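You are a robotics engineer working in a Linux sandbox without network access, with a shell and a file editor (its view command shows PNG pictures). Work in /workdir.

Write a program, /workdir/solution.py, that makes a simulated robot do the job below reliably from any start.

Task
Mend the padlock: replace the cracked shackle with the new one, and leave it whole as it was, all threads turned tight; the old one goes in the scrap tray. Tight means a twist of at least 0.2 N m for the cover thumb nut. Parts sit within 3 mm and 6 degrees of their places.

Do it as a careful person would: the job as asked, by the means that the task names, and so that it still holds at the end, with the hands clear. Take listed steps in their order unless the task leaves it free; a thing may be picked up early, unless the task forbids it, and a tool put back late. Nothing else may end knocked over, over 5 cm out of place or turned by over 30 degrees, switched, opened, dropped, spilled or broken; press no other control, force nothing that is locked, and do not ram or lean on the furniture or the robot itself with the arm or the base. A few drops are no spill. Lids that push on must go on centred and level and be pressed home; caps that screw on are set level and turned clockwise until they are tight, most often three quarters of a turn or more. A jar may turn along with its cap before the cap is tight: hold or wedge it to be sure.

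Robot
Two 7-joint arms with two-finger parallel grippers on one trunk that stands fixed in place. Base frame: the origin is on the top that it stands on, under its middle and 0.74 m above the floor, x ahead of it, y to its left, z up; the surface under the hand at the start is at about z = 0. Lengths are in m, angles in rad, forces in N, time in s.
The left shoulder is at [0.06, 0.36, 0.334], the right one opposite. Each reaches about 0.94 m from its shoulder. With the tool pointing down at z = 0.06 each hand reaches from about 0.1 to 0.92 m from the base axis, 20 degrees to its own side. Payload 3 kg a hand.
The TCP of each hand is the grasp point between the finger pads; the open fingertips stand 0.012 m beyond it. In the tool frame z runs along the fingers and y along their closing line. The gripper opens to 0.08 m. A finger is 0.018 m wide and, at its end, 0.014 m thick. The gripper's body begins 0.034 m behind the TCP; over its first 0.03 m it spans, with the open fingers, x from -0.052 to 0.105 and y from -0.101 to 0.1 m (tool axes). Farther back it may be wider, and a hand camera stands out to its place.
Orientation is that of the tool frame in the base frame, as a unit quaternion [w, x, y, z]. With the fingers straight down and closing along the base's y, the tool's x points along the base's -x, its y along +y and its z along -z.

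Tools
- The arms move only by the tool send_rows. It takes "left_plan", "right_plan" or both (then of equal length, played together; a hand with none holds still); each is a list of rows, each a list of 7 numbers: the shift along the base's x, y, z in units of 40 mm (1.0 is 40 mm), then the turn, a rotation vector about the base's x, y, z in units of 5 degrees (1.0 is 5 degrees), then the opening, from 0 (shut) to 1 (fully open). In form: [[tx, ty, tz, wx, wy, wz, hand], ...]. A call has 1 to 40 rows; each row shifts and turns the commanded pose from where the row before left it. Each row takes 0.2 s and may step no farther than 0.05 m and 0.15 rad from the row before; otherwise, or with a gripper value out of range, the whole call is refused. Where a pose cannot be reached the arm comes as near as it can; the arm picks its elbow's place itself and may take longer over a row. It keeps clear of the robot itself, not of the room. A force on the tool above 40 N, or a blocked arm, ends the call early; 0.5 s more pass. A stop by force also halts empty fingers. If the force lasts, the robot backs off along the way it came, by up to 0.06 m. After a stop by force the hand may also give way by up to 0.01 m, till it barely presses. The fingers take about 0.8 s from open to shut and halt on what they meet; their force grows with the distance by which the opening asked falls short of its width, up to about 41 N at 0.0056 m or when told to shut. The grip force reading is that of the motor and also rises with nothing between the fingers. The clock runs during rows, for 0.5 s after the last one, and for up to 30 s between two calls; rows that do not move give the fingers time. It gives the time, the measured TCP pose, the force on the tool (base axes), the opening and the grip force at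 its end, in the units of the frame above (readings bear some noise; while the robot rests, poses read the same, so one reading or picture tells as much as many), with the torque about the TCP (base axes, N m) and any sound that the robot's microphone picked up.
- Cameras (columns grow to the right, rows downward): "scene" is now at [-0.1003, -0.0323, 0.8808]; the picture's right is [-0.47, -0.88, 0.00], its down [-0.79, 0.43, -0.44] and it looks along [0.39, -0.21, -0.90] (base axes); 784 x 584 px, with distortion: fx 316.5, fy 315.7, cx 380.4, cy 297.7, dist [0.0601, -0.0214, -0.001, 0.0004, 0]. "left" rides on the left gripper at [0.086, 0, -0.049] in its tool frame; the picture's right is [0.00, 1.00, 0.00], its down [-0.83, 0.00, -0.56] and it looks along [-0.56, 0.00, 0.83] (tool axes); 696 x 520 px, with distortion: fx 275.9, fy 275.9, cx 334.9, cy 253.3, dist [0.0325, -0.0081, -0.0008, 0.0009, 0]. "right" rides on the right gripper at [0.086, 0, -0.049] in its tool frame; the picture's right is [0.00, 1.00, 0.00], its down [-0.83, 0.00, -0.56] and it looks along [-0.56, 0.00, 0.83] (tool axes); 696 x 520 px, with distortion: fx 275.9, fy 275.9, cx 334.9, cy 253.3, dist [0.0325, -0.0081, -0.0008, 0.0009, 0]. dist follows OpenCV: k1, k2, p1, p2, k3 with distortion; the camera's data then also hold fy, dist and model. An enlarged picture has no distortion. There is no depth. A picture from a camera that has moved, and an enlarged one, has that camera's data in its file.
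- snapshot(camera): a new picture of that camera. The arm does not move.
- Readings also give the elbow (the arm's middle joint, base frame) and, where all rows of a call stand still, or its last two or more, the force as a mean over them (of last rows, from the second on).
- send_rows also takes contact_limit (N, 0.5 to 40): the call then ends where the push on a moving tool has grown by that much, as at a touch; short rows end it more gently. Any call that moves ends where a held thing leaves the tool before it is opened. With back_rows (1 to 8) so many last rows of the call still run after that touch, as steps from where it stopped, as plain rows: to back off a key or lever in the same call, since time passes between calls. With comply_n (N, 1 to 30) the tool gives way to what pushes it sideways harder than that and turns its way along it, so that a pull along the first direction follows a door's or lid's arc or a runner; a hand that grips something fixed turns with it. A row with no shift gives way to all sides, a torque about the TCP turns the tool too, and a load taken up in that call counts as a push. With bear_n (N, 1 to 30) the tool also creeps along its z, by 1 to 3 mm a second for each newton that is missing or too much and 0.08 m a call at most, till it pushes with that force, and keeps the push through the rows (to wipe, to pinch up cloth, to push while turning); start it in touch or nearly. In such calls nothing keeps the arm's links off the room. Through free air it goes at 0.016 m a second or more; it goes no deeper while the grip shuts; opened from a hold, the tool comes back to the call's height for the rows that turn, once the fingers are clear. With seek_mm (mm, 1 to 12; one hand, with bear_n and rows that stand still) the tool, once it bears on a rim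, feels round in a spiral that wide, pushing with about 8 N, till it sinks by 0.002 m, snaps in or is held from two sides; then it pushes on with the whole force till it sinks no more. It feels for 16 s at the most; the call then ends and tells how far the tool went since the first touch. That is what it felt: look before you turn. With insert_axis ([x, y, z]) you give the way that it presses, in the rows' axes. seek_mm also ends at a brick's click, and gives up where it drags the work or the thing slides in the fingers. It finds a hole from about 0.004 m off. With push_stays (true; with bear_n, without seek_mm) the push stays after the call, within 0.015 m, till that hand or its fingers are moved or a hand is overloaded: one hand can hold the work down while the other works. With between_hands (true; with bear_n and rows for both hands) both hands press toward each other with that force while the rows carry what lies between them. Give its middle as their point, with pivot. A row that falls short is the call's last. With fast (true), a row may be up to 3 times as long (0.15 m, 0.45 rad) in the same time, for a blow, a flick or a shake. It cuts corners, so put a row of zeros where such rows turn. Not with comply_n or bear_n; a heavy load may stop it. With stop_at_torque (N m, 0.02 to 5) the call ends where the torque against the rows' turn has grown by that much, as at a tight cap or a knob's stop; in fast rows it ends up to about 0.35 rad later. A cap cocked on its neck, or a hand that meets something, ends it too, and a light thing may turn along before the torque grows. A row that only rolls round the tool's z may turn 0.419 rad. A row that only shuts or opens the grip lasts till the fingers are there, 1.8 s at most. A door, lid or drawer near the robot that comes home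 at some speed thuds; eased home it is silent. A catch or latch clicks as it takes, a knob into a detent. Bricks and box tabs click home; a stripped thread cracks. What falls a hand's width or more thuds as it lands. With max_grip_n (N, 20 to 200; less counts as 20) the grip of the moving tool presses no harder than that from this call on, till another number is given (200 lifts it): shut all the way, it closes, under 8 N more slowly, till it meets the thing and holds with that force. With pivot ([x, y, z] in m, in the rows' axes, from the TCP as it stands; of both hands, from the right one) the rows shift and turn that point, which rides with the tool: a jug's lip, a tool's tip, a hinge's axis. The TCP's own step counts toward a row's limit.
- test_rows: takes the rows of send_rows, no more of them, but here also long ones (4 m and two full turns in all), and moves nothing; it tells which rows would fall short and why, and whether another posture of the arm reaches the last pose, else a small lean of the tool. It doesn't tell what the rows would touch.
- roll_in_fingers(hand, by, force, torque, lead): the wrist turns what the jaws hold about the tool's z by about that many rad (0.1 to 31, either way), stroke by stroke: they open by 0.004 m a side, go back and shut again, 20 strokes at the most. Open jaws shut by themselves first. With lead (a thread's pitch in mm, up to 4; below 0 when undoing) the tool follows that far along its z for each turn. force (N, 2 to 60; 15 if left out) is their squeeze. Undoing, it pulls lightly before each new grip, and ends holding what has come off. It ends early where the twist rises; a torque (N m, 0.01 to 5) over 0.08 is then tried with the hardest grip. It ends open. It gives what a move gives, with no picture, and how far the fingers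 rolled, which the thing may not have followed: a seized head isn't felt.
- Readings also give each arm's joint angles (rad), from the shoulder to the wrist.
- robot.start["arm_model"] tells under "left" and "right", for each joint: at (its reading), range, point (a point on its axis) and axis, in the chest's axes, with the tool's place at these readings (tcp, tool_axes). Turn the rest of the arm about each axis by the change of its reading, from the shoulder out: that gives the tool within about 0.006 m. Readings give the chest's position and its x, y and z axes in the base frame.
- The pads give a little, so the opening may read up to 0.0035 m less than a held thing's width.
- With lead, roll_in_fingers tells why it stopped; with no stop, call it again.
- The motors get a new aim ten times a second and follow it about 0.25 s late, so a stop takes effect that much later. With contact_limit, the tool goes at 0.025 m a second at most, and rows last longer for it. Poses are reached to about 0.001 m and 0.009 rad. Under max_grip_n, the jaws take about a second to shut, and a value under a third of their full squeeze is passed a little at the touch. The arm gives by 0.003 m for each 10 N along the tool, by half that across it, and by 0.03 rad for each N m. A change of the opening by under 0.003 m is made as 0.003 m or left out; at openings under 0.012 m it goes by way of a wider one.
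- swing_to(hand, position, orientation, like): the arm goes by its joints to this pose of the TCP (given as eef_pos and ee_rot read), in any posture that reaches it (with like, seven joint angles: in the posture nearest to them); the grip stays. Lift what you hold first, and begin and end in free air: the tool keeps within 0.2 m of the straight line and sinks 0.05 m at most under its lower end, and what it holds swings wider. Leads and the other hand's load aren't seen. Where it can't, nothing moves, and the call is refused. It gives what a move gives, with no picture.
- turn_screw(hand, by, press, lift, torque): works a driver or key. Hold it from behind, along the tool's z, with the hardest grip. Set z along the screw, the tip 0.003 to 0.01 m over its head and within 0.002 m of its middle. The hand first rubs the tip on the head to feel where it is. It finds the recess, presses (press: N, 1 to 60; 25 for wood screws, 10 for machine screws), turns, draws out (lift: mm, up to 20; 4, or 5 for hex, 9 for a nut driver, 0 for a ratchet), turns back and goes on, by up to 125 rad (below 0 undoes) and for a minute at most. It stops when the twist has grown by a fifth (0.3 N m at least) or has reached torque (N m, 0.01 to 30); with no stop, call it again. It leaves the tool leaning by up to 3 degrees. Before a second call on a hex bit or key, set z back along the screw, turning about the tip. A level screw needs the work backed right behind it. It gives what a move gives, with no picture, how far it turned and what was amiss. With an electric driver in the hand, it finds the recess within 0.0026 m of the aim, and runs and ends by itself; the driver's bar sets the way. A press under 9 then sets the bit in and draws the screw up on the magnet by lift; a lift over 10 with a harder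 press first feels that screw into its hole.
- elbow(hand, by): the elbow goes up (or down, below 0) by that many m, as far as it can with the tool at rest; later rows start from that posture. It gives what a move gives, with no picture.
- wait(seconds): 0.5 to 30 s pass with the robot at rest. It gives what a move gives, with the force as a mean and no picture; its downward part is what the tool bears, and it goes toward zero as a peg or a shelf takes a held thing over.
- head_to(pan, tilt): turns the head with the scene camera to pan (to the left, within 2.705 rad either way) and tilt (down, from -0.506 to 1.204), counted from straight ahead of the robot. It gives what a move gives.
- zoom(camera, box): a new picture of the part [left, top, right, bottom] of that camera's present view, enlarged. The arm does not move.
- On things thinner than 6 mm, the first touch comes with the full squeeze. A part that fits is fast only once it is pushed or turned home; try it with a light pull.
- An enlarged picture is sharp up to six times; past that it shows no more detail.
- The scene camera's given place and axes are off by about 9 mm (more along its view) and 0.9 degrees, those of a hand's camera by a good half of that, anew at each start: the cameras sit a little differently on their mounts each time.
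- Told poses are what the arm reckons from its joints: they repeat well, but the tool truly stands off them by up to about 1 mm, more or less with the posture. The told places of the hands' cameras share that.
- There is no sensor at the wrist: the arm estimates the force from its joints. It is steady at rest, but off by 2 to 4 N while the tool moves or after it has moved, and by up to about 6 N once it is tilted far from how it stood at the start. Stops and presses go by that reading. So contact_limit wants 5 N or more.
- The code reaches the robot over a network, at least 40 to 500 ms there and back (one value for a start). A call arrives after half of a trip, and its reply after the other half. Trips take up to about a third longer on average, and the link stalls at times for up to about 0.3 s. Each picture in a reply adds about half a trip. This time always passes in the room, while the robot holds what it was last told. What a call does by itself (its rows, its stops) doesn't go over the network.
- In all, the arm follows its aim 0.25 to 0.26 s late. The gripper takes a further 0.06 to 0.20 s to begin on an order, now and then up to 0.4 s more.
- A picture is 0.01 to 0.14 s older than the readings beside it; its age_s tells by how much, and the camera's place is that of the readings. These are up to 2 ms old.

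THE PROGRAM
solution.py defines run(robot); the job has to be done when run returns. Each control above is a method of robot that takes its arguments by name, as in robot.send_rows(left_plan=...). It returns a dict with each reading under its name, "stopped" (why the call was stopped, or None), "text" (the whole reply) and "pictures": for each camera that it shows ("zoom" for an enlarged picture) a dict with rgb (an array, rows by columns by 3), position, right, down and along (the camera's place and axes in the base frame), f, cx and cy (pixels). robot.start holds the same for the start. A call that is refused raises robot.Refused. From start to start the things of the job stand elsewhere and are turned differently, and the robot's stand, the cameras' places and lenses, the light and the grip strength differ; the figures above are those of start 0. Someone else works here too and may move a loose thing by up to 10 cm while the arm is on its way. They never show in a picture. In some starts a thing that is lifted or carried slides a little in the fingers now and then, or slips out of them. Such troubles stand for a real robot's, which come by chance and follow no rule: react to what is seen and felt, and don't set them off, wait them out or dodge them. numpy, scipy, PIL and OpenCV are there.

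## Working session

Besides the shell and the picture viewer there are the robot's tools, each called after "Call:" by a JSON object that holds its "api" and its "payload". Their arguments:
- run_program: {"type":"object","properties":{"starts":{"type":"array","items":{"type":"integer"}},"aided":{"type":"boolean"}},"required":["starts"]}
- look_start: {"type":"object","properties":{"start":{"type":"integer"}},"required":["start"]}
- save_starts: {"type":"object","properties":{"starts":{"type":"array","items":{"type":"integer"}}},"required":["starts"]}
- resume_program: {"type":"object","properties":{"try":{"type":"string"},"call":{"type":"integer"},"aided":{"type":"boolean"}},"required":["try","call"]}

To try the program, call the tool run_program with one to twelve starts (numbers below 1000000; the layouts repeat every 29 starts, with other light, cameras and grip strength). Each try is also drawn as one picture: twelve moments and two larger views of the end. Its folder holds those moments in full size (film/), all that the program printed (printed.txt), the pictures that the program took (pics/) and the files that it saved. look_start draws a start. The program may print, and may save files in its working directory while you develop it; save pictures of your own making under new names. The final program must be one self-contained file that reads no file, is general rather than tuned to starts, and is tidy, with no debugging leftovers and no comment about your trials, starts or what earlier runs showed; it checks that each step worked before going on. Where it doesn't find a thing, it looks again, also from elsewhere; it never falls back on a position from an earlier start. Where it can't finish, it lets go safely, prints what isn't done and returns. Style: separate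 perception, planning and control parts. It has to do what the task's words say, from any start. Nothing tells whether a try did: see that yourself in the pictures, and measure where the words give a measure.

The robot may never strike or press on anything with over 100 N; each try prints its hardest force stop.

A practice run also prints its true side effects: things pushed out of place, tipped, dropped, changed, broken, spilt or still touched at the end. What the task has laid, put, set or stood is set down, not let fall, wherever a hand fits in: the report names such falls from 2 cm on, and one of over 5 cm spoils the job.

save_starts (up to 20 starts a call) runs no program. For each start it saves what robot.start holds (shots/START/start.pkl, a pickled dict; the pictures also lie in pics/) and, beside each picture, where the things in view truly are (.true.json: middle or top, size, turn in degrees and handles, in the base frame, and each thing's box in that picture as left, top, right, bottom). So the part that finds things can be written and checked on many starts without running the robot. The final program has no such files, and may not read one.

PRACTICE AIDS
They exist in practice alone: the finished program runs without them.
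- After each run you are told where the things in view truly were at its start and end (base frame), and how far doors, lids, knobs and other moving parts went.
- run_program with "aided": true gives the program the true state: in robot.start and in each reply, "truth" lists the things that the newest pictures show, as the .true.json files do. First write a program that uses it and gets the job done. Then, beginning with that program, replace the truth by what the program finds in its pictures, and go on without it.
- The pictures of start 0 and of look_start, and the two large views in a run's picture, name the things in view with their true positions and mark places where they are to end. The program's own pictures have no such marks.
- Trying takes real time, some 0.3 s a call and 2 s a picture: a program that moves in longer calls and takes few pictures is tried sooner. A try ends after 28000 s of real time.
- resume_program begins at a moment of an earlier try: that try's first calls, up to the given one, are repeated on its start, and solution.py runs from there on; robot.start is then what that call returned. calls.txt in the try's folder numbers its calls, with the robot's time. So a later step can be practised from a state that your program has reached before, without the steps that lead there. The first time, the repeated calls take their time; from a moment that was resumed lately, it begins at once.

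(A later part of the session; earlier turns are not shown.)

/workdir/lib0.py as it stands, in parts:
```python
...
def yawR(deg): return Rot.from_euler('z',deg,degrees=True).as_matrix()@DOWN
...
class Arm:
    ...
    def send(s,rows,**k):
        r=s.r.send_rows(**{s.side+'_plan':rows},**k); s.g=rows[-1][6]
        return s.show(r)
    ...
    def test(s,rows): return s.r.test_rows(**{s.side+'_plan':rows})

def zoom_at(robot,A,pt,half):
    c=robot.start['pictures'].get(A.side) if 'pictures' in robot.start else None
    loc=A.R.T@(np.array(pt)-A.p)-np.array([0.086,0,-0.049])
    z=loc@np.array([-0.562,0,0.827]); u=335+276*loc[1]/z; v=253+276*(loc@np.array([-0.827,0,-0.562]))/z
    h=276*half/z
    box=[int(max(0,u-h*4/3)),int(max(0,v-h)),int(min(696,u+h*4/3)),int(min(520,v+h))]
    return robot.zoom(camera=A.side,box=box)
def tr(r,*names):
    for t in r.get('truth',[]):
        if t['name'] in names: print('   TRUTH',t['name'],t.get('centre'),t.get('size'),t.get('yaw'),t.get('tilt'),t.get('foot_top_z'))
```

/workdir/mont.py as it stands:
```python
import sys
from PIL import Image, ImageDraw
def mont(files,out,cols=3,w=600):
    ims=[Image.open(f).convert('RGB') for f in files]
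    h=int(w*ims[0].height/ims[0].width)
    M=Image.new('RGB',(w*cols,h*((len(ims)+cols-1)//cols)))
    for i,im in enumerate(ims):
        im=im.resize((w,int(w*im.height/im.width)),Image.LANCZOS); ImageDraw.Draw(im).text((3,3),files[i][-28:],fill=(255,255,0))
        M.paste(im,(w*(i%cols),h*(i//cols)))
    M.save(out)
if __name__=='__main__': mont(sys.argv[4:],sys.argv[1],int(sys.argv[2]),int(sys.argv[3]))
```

Call:
{"api": "resume_program", "payload": {"try": "009_start1", "call": 31, "aided": true}}

```text
start 1: the program ran to its end; ended at 277 s after 45 calls; force stops 0; side effects: none; picture: runs/010_start1/film.png
truly, at the start (base frame, m): new shackle middle [0.14, 0.111, 0.02], turned 31.0 degrees; padlock cover middle [0.158, -0.03, 0.031], turned -90.0 degrees; cover thumb nut middle [0.147, -0.03, 0.042], turned -90.0 degrees; cracked shackle middle [0.183, -0.03, 0.021], turned -90.0 degrees; mend scrap top [0.178, -0.202, 0.015], turned -90.0 degrees; padlock leaflet middle [0.437, -0.081, 0.133], turned -86.0 degrees
truly, at the end (base frame, m): new shackle middle [0.141, 0.111, 0.02], turned 31.0 degrees; padlock cover middle [0.235, 0.045, 0.015], turned 0.0 degrees; cover thumb nut middle [0.15, -0.111, 0.018], turned -125.0 degrees; cracked shackle middle [0.178, -0.202, 0.02], turned -90.0 degrees; mend scrap top [0.178, -0.202, 0.015], turned -90.0 degrees; padlock case middle [0.158, -0.03, 0.028], turned -90.0 degrees; padlock repair board middle [0.18, -0.03, 0.01], turned -90.0 degrees; scrap tray middle [0.178, -0.202, 0.023], turned -90.0 degrees; padlock leaflet middle [0.437, -0.081, 0.133], turned -86.0 degrees
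 [-0.9, 0.7, 0.0] M [0.04, 0.1, -0.22] gap 0.0529 51.0 q [1.213, 0.216, 0.016, 2.669, 0.002, 0.255, 1.229] None []
   TRUTH cracked shackle [0.182, -0.03, 0.057] [0.058, 0.092, 0.014] -90.0 0 [0.05, 0.064]
   TRUTH padlock case [0.158, -0.03, 0.028] [0.074, 0.054, 0.033] -90.0 0 [0.011, 0.044]
left t 263.3 p [ 0.194  -0.202   0.0649] rv [-0.2  0.2  0.1] F [-0.3, 1.4, -0.7] M [-0.09, 0.15, -0.12] gap 0.0529 51.6 q [1.304, 0.525, 0.03, 2.105, -0.023, 0.51, 1.353] None []
left t 266.7 p [ 0.1941 -0.2023  0.0309] rv [-0.1  0.2  0.1] F [-0.7, -0.2, 0.6] M [0.14, 0.03, 0.13] gap 0.0529 51.4 q [1.306, 0.606, 0.028, 2.084, -0.028, 0.452, 1.356] stopped in row 14 (left hand): the force on the tool changed by as much as was asked; the commanded pose now lies on the row's line, as far along as the tool got ["stopped in row 14 (left hand): the force on the tool changed by as much as was asked; the commanded pose now lies on the row's line, as far along as the tool got"]
   TRUTH cracked shackle [0.178, -0.202, 0.02] [0.058, 0.092, 0.014] -90.0 0 [0.013, 0.027]
   TRUTH scrap tray [0.178, -0.202, 0.023] [0.11, 0.14, 0.024] -90.0 0 [0.011, 0.035]
left t 267.8 p [ 0.1941 -0.2023  0.0309] rv [-0.1  0.2  0.1] F [-0.6, -0.2, 0.4] M [0.12, 0.04, 0.13] gap 0.0679 0.1 q [1.306, 0.606, 0.028, 2.084, -0.028, 0.452, 1.356] None []
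left t 268.8 p [ 0.1933 -0.2012  0.111 ] rv [-0.1  0.2  0.1] F [-0.4, 0.5, -0.6] M [-0.05, 0.05, -0.01] gap 0.0679 0.1 q [1.299, 0.421, 0.038, 2.124, -0.021, 0.597, 1.353] None []
   TRUTH cracked shackle [0.178, -0.202, 0.02] [0.058, 0.092, 0.014] -90.0 0 [0.013, 0.027]
   TRUTH scrap tray [0.178, -0.202, 0.023] [0.11, 0.14, 0.024] -90.0 0 [0.011, 0.035]
left t 270.6 p [ 0.1658 -0.0305  0.0996] rv [-0.3  0.1  0.1] F [-0.4, 0.3, -0.3] M [0.0, -0.02, -0.08] gap 0.0799 0.0 q [1.248, 0.091, 0.056, 2.714, -0.003, 0.332, 1.309] None []
   TRUTH padlock case [0.158, -0.03, 0.028] [0.074, 0.054, 0.033] -90.0 0 [0.011, 0.044]
left t 273.8 p [ 0.1643 -0.0318  0.0997] rv [  0.4  -0.3 -90.4] F [-0.6, 0.5, 0.8] M [-0.04, 0.07, -0.14] gap 0.0799 0.0 q [1.072, 0.094, 0.225, 2.709, -0.082, 0.34, -0.206] None []
   TRUTH padlock case [0.158, -0.03, 0.028] [0.074, 0.054, 0.033] -90.0 0 [0.011, 0.044]
left t 276.7 p [ 0.165  -0.0286  0.0998] rv [  -0.2   -0.  -175. ] F [-1.1, -0.7, 1.2] M [-0.01, -0.15, -0.2] gap 0.0799 0.2 q [0.885, 0.094, 0.398, 2.716, -0.106, 0.34, -1.67] None []
   TRUTH padlock case [0.158, -0.03, 0.028] [0.074, 0.054, 0.033] -90.0 0 [0.011, 0.044]
```

```bash
cd /workdir; cut -c1-210 runs/010_start1/printed.txt | sed -e 's/q \[[^]]*\]//' | head -24; ls runs/010_start1/pics/*.png | wc -l
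```

```text
left t 220.5 p [ 0.1478 -0.0303  0.0692] rv [-0.3 -0.1 35.7] F [-0.7, -0.9, 1.4] M [0.24, 0.03, -0.15] gap 0.0248 25.4  None []
left t 224.3 p [ 0.1501 -0.1051  0.0673] rv [ -0.1   0.1 -79.9] F [-0.2, 0.0, 1.3] M [0.02, 0.16, -0.04] gap 0.0248 25.2  None []
left t 225.7 p [ 0.1496 -0.1119  0.0338] rv [  0.1  -0.4 -80.2] F [-0.8, -1.0, 0.1] M [0.27, 0.04, 0.01] gap 0.0248 25.7  None []
left t 227.4 p [ 0.1503 -0.112   0.0258] rv [ -0.1   0.2 -80.2] F [-0.5, -0.1, 0.4] M [0.08, 0.06, 0.06] gap 0.0248 24.8  stopped in row 6 (left hand): the for
   TRUTH cover thumb nut [0.15, -0.111, 0.018] [0.026, 0.026, 0.013] -125.0 0 [0.011, 0.024]
   TRUTH padlock case [0.159, -0.03, 0.028] [0.074, 0.054, 0.033] -90.0 0 [0.011, 0.044]
   TRUTH padlock repair board [0.18, -0.03, 0.01] [0.48, 0.2, 0.02] -90.0 0 [0.0, 0.02]
left t 228.8 p [ 0.1503 -0.112   0.0258] rv [ -0.1   0.2 -80.2] F [-0.3, -0.3, 0.8] M [0.1, 0.08, 0.06] gap 0.0397 0.0  None []
left t 229.8 p [ 0.1506 -0.1125  0.0962] rv [ -0.1   0.  -80.2] F [-0.1, -0.6, -0.7] M [0.15, 0.08, -0.1] gap 0.0397 0.2  None []
   TRUTH cover thumb nut [0.15, -0.111, 0.018] [0.026, 0.026, 0.013] -125.0 0 [0.011, 0.024]
left t 231.2 p [ 0.159  -0.0294  0.1091] rv [ -0.1  -0.  -90. ] F [-0.4, 0.1, 0.9] M [0.06, -0.08, -0.1] gap 0.0677 0.0  None []
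left t 232.6 p [ 0.1584 -0.0298  0.0505] rv [  0.1   0.1 -89.9] F [0.1, 0.3, 1.8] M [0.06, 0.07, -0.05] gap 0.0677 0.0  None []
left t 234.0 p [ 0.1583 -0.0303  0.0408] rv [  0.    0.3 -89.8] F [0.0, -0.1, 0.6] M [0.14, 0.03, -0.05] gap 0.0677 0.0  None []
left t 235.8 p [ 0.1583 -0.0304  0.0408] rv [  0.    0.3 -89.8] F [-0.3, -0.2, 0.7] M [0.14, 0.01, -0.05] gap 0.0557 41.2  None []
left t 237.9 p [ 0.1588 -0.0305  0.0652] rv [  0.    0.3 -89.8] F [0.4, -0.2, -2.7] M [-0.05, 0.13, -0.12] gap 0.0557 40.9  None []
   TRUTH padlock cover [0.158, -0.03, 0.056] [0.076, 0.056, 0.008] -90.0 0 [0.052, 0.06]
   TRUTH padlock case [0.159, -0.03, 0.028] [0.074, 0.054, 0.033] -90.0 0 [0.011, 0.044]
left t 240.5 p [0.2202 0.0402 0.067 ] rv [  0.2   0.1 -20. ] F [0.3, 0.0, -2.5] M [0.06, 0.03, -0.05] gap 0.0557 41.1  None []
left t 241.8 p [0.2346 0.0445 0.031 ] rv [-0.1  0.   0.1] F [-1.3, 0.0, -1.3] M [0.06, -0.02, -0.06] gap 0.0557 41.3  None []
left t 243.5 p [0.235  0.0452 0.0251] rv [-0.1  0.   0. ] F [-0.1, -1.4, -1.5] M [0.22, 0.16, -0.03] gap 0.0557 41.0  stopped in row 5 (left hand): the force 
left t 244.5 p [0.2351 0.0451 0.0248] rv [-0.1 -0.1  0. ] F [0.2, -1.1, 0.8] M [0.15, 0.12, -0.03] gap 0.0677 0.2  None []
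left t 245.5 p [0.2347 0.0454 0.1044] rv [-0.1 -0.1  0. ] F [-0.4, 0.8, -0.3] M [0.02, 0.05, -0.19] gap 0.0677 0.0  None []
   TRUTH padlock cover [0.235, 0.046, 0.015] [0.076, 0.056, 0.008] 0.0 0 [0.011, 0.019]
   TRUTH padlock case [0.159, -0.03, 0.028] [0.074, 0.054, 0.033] -90.0 0 [0.011, 0.044]
16
```

```bash
cd /workdir; ls runs/010_start1/pics/*.png; cut -c1-170 runs/010_start1/printed.txt | sed -e 's/q \[[^]]*\]//' | sed -n '25,33p'; python3 mont.py m.png 3 600 $(ls runs/010_start1/pics/*.png | head -9); python3 mont.py m2.png 3 600 $(ls runs/010_start1/pics/*.png | tail -n +10)
```

```text
runs/010_start1/pics/041_zoom.png
runs/010_start1/pics/045_zoom.png
runs/010_start1/pics/048_zoom.png
runs/010_start1/pics/051_zoom.png
runs/010_start1/pics/055_zoom.png
runs/010_start1/pics/057_zoom.png
runs/010_start1/pics/064_zoom.png
runs/010_start1/pics/066_zoom.png
runs/010_start1/pics/068_zoom.png
runs/010_start1/pics/073_zoom.png
runs/010_start1/pics/075_left.png
runs/010_start1/pics/078_left.png
runs/010_start1/pics/081_left.png
runs/010_start1/pics/084_zoom.png
runs/010_start1/pics/086_zoom.png
runs/010_start1/pics/088_zoom.png
left t 246.9 p [ 0.1746 -0.0308  0.111 ] rv [ 0.1 -0.2  0. ] F [1.1, 0.6, 0.7] M [0.08, 0.26, -0.12] gap 0.0717 0.1  N
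left t 250.1 p [ 0.1755 -0.0293  0.1095] rv [  0.1   0.  -89.8] F [-1.1, -0.6, 0.1] M [0.02, -0.16, -0.16] gap 0.0717 0.2 q [0.965, 0.065, 0.305, 2.707, -0.059, 0.374, -0
left t 253.2 p [ 0.1997 -0.0301  0.0599] rv [0.2 0.2 0.3] F [-0.5, -1.0, 0.9] M [0.31, 0.03, 0.08] gap 0.0717 0.0  None [
left t 256.4 p [ 0.1988 -0.0306  0.0315] rv [0.2 0.2 0.1] F [-0.1, 0.4, 2.8] M [0.07, 0.08, -0.02] gap 0.0717 0.1  stopp
left t 258.0 p [ 0.1989 -0.0303  0.0316] rv [-0.1  0.2  0.1] F [0.1, 0.5, 1.3] M [0.13, 0.11, -0.05] gap 0.0529 50.9  None
left t 260.6 p [ 0.1983 -0.03    0.0673] rv [-0.1  0.2  0.1] F [-0.9, 0.7, 0.0] M [0.04, 0.1, -0.22] gap 0.0529 51.0  N
   TRUTH cracked shackle [0.182, -0.03, 0.057] [0.058, 0.092, 0.014] -90.0 0 [0.05, 0.064]
   TRUTH padlock case [0.158, -0.03, 0.028] [0.074, 0.054, 0.033] -90.0 0 [0.011, 0.044]
left t 263.3 p [ 0.194  -0.202   0.0649] rv [-0.2  0.2  0.1] F [-0.3, 1.4, -0.7] M [-0.09, 0.15, -0.12] gap 0.0529 51.6 
```

View /workdir/m.png

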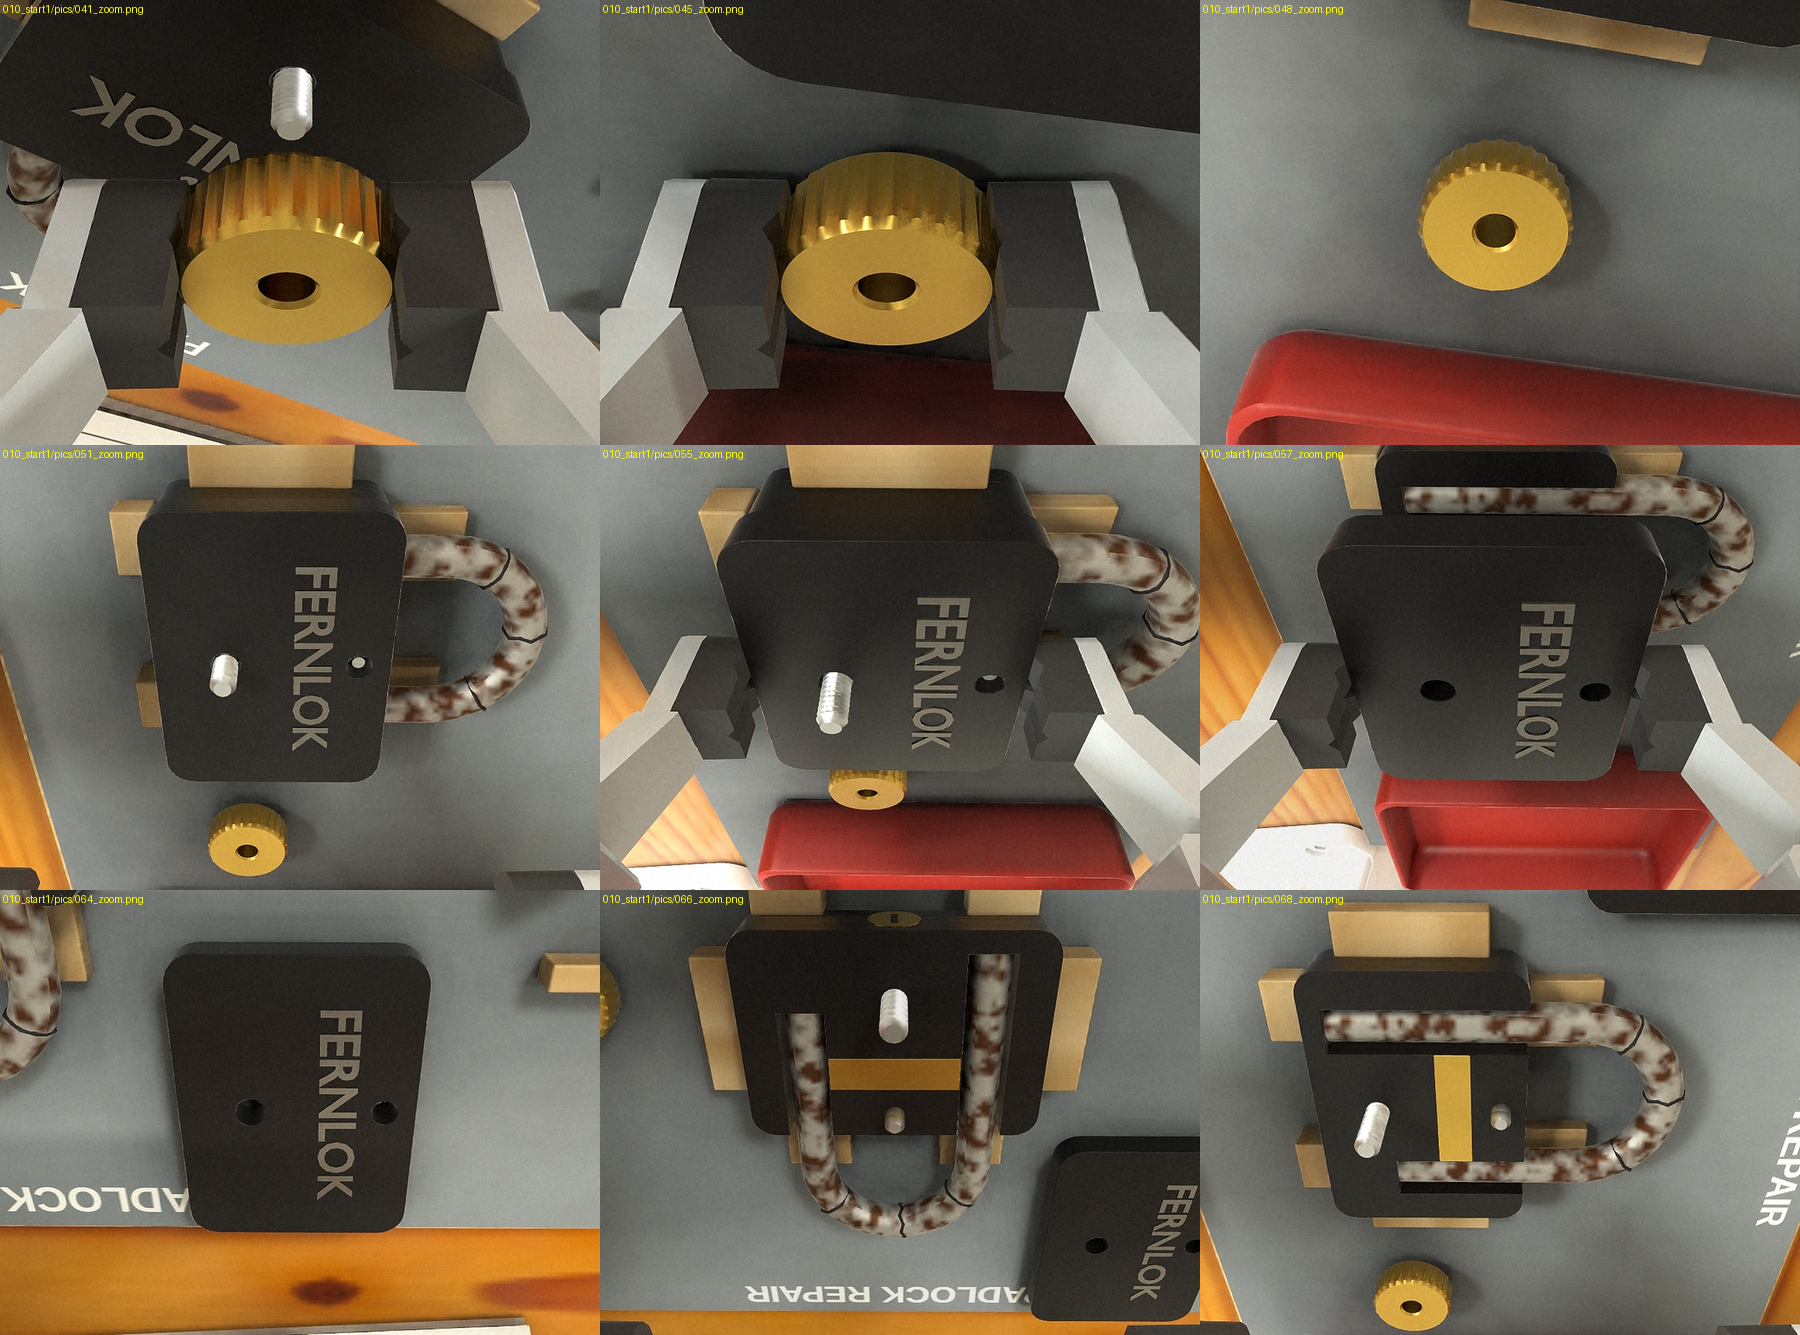

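View /workdir/m2.png

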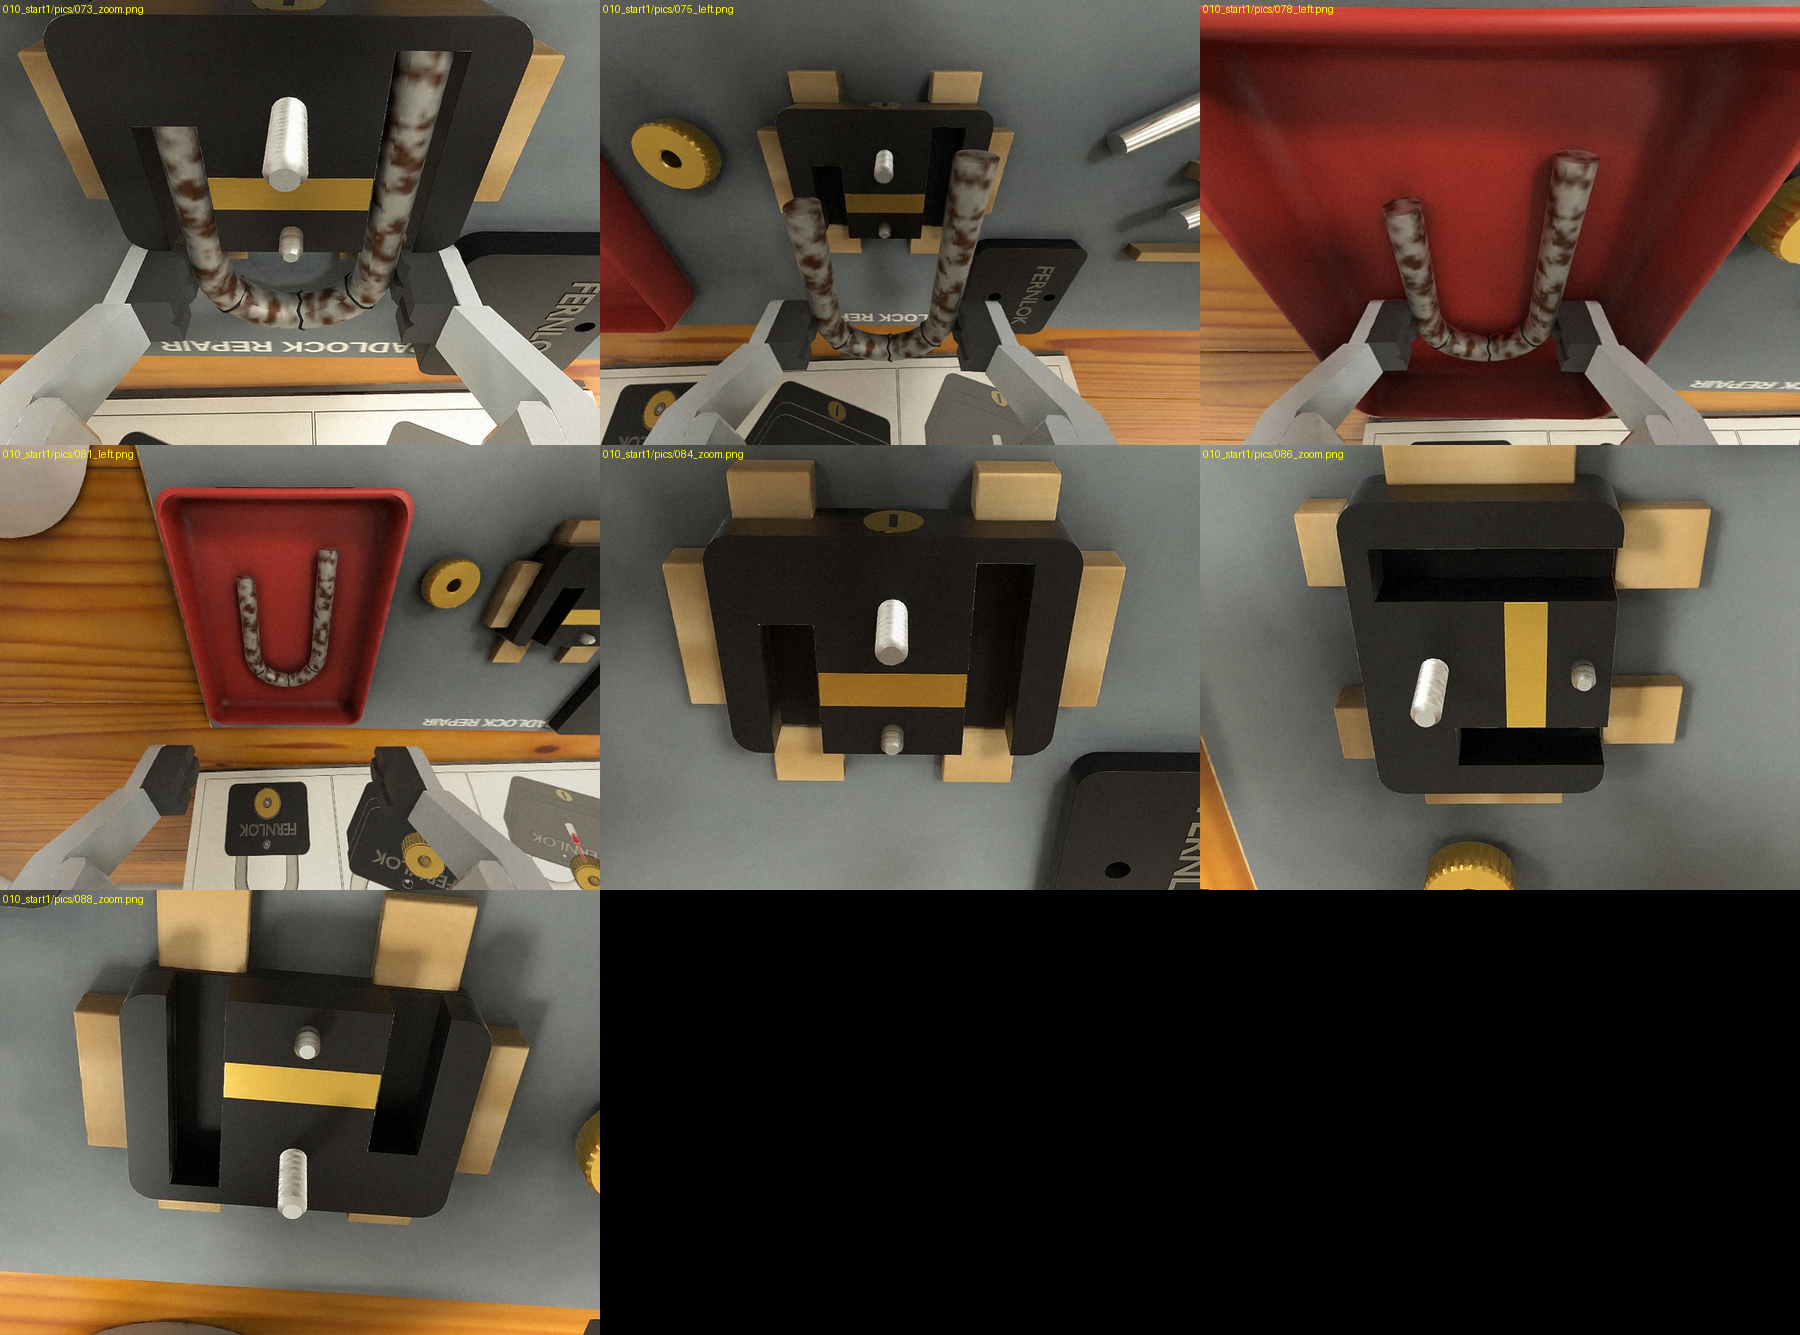

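```bash
cd /workdir; cp lib0.py solution.py; cat >> solution.py <<'E'
def run(robot):
    robot.head_to(pan=0.0, tilt=1.2)
    robot.zoom(camera='scene',box=[255,215,515,410])
    robot.zoom(camera='scene',box=[270,270,420,385])
    T={t['name']:t for t in robot.start['truth']}
    S=T['new shackle']; print(S)
    L=Arm(robot,'left'); R=Arm(robot,'right')
    def go(A,p,yaw=None): return A.send(A.rows(p,None if yaw is None else yawR(yaw),step=0.048,astep=0.148)+[[0,0,0,0,0,0,A.g]])
    go(L,[L.p[0],L.p[1],0.32]); go(R,[R.p[0],R.p[1],0.32])
    go(L,[0.40,0.50,0.32]); go(L,[0.25,0.78,0.30],60)
    go(R,[0.40,-0.2,0.32],20); go(R,[0.23,0.0,0.30],20)
    for p,yaw in (([0.165,-0.03,0.11],10),([0.165,-0.03,0.17],90),([0.165,-0.03,0.10],170),([0.16,-0.03,0.075],90)):
        go(R,p,yaw); zoom_at(robot,R,[0.162,-0.03,0.035],0.055)
    c=np.array(S['centre'])
    go(R,[0.18,0.03,0.13],90)
    for yaw in (50,130):
        go(R,[min(max(c[0],0.14),0.22),min(c[1],0.15),0.13],yaw); r=zoom_at(robot,R,c,0.06); tr(r,'new shackle')
    go(R,[0.19,0.08,0.13],90)
    a=np.radians(S['yaw']+90); X=np.array([np.cos(a),np.sin(a),0])
    for name,off,dy in (('across',0.015,0),('apex',0.039,90)):
        for k in (-360,-180,0,180):
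            yaw=S['yaw']+90+dy+k
            if not -100<=yaw<=230: continue
            tgt=c+X*off; tgt[2]=0.024; up=tgt+[0,0,0.07]
            rows=R.rows(up,turn=yaw-90,step=0.05,astep=0.3)+R.rows(tgt,p0=up,step=0.025)
            print('TEST',name,yaw,tgt.round(3),len(rows),R.test(rows)['text'][:200])
    for i in range(4): R.send([[0.3/40,0,0,0,0,0,1]])
    for i in range(4): R.send([[-0.3/40,0,0,0,0,0,1]])
E
```

```text
(no output)
```

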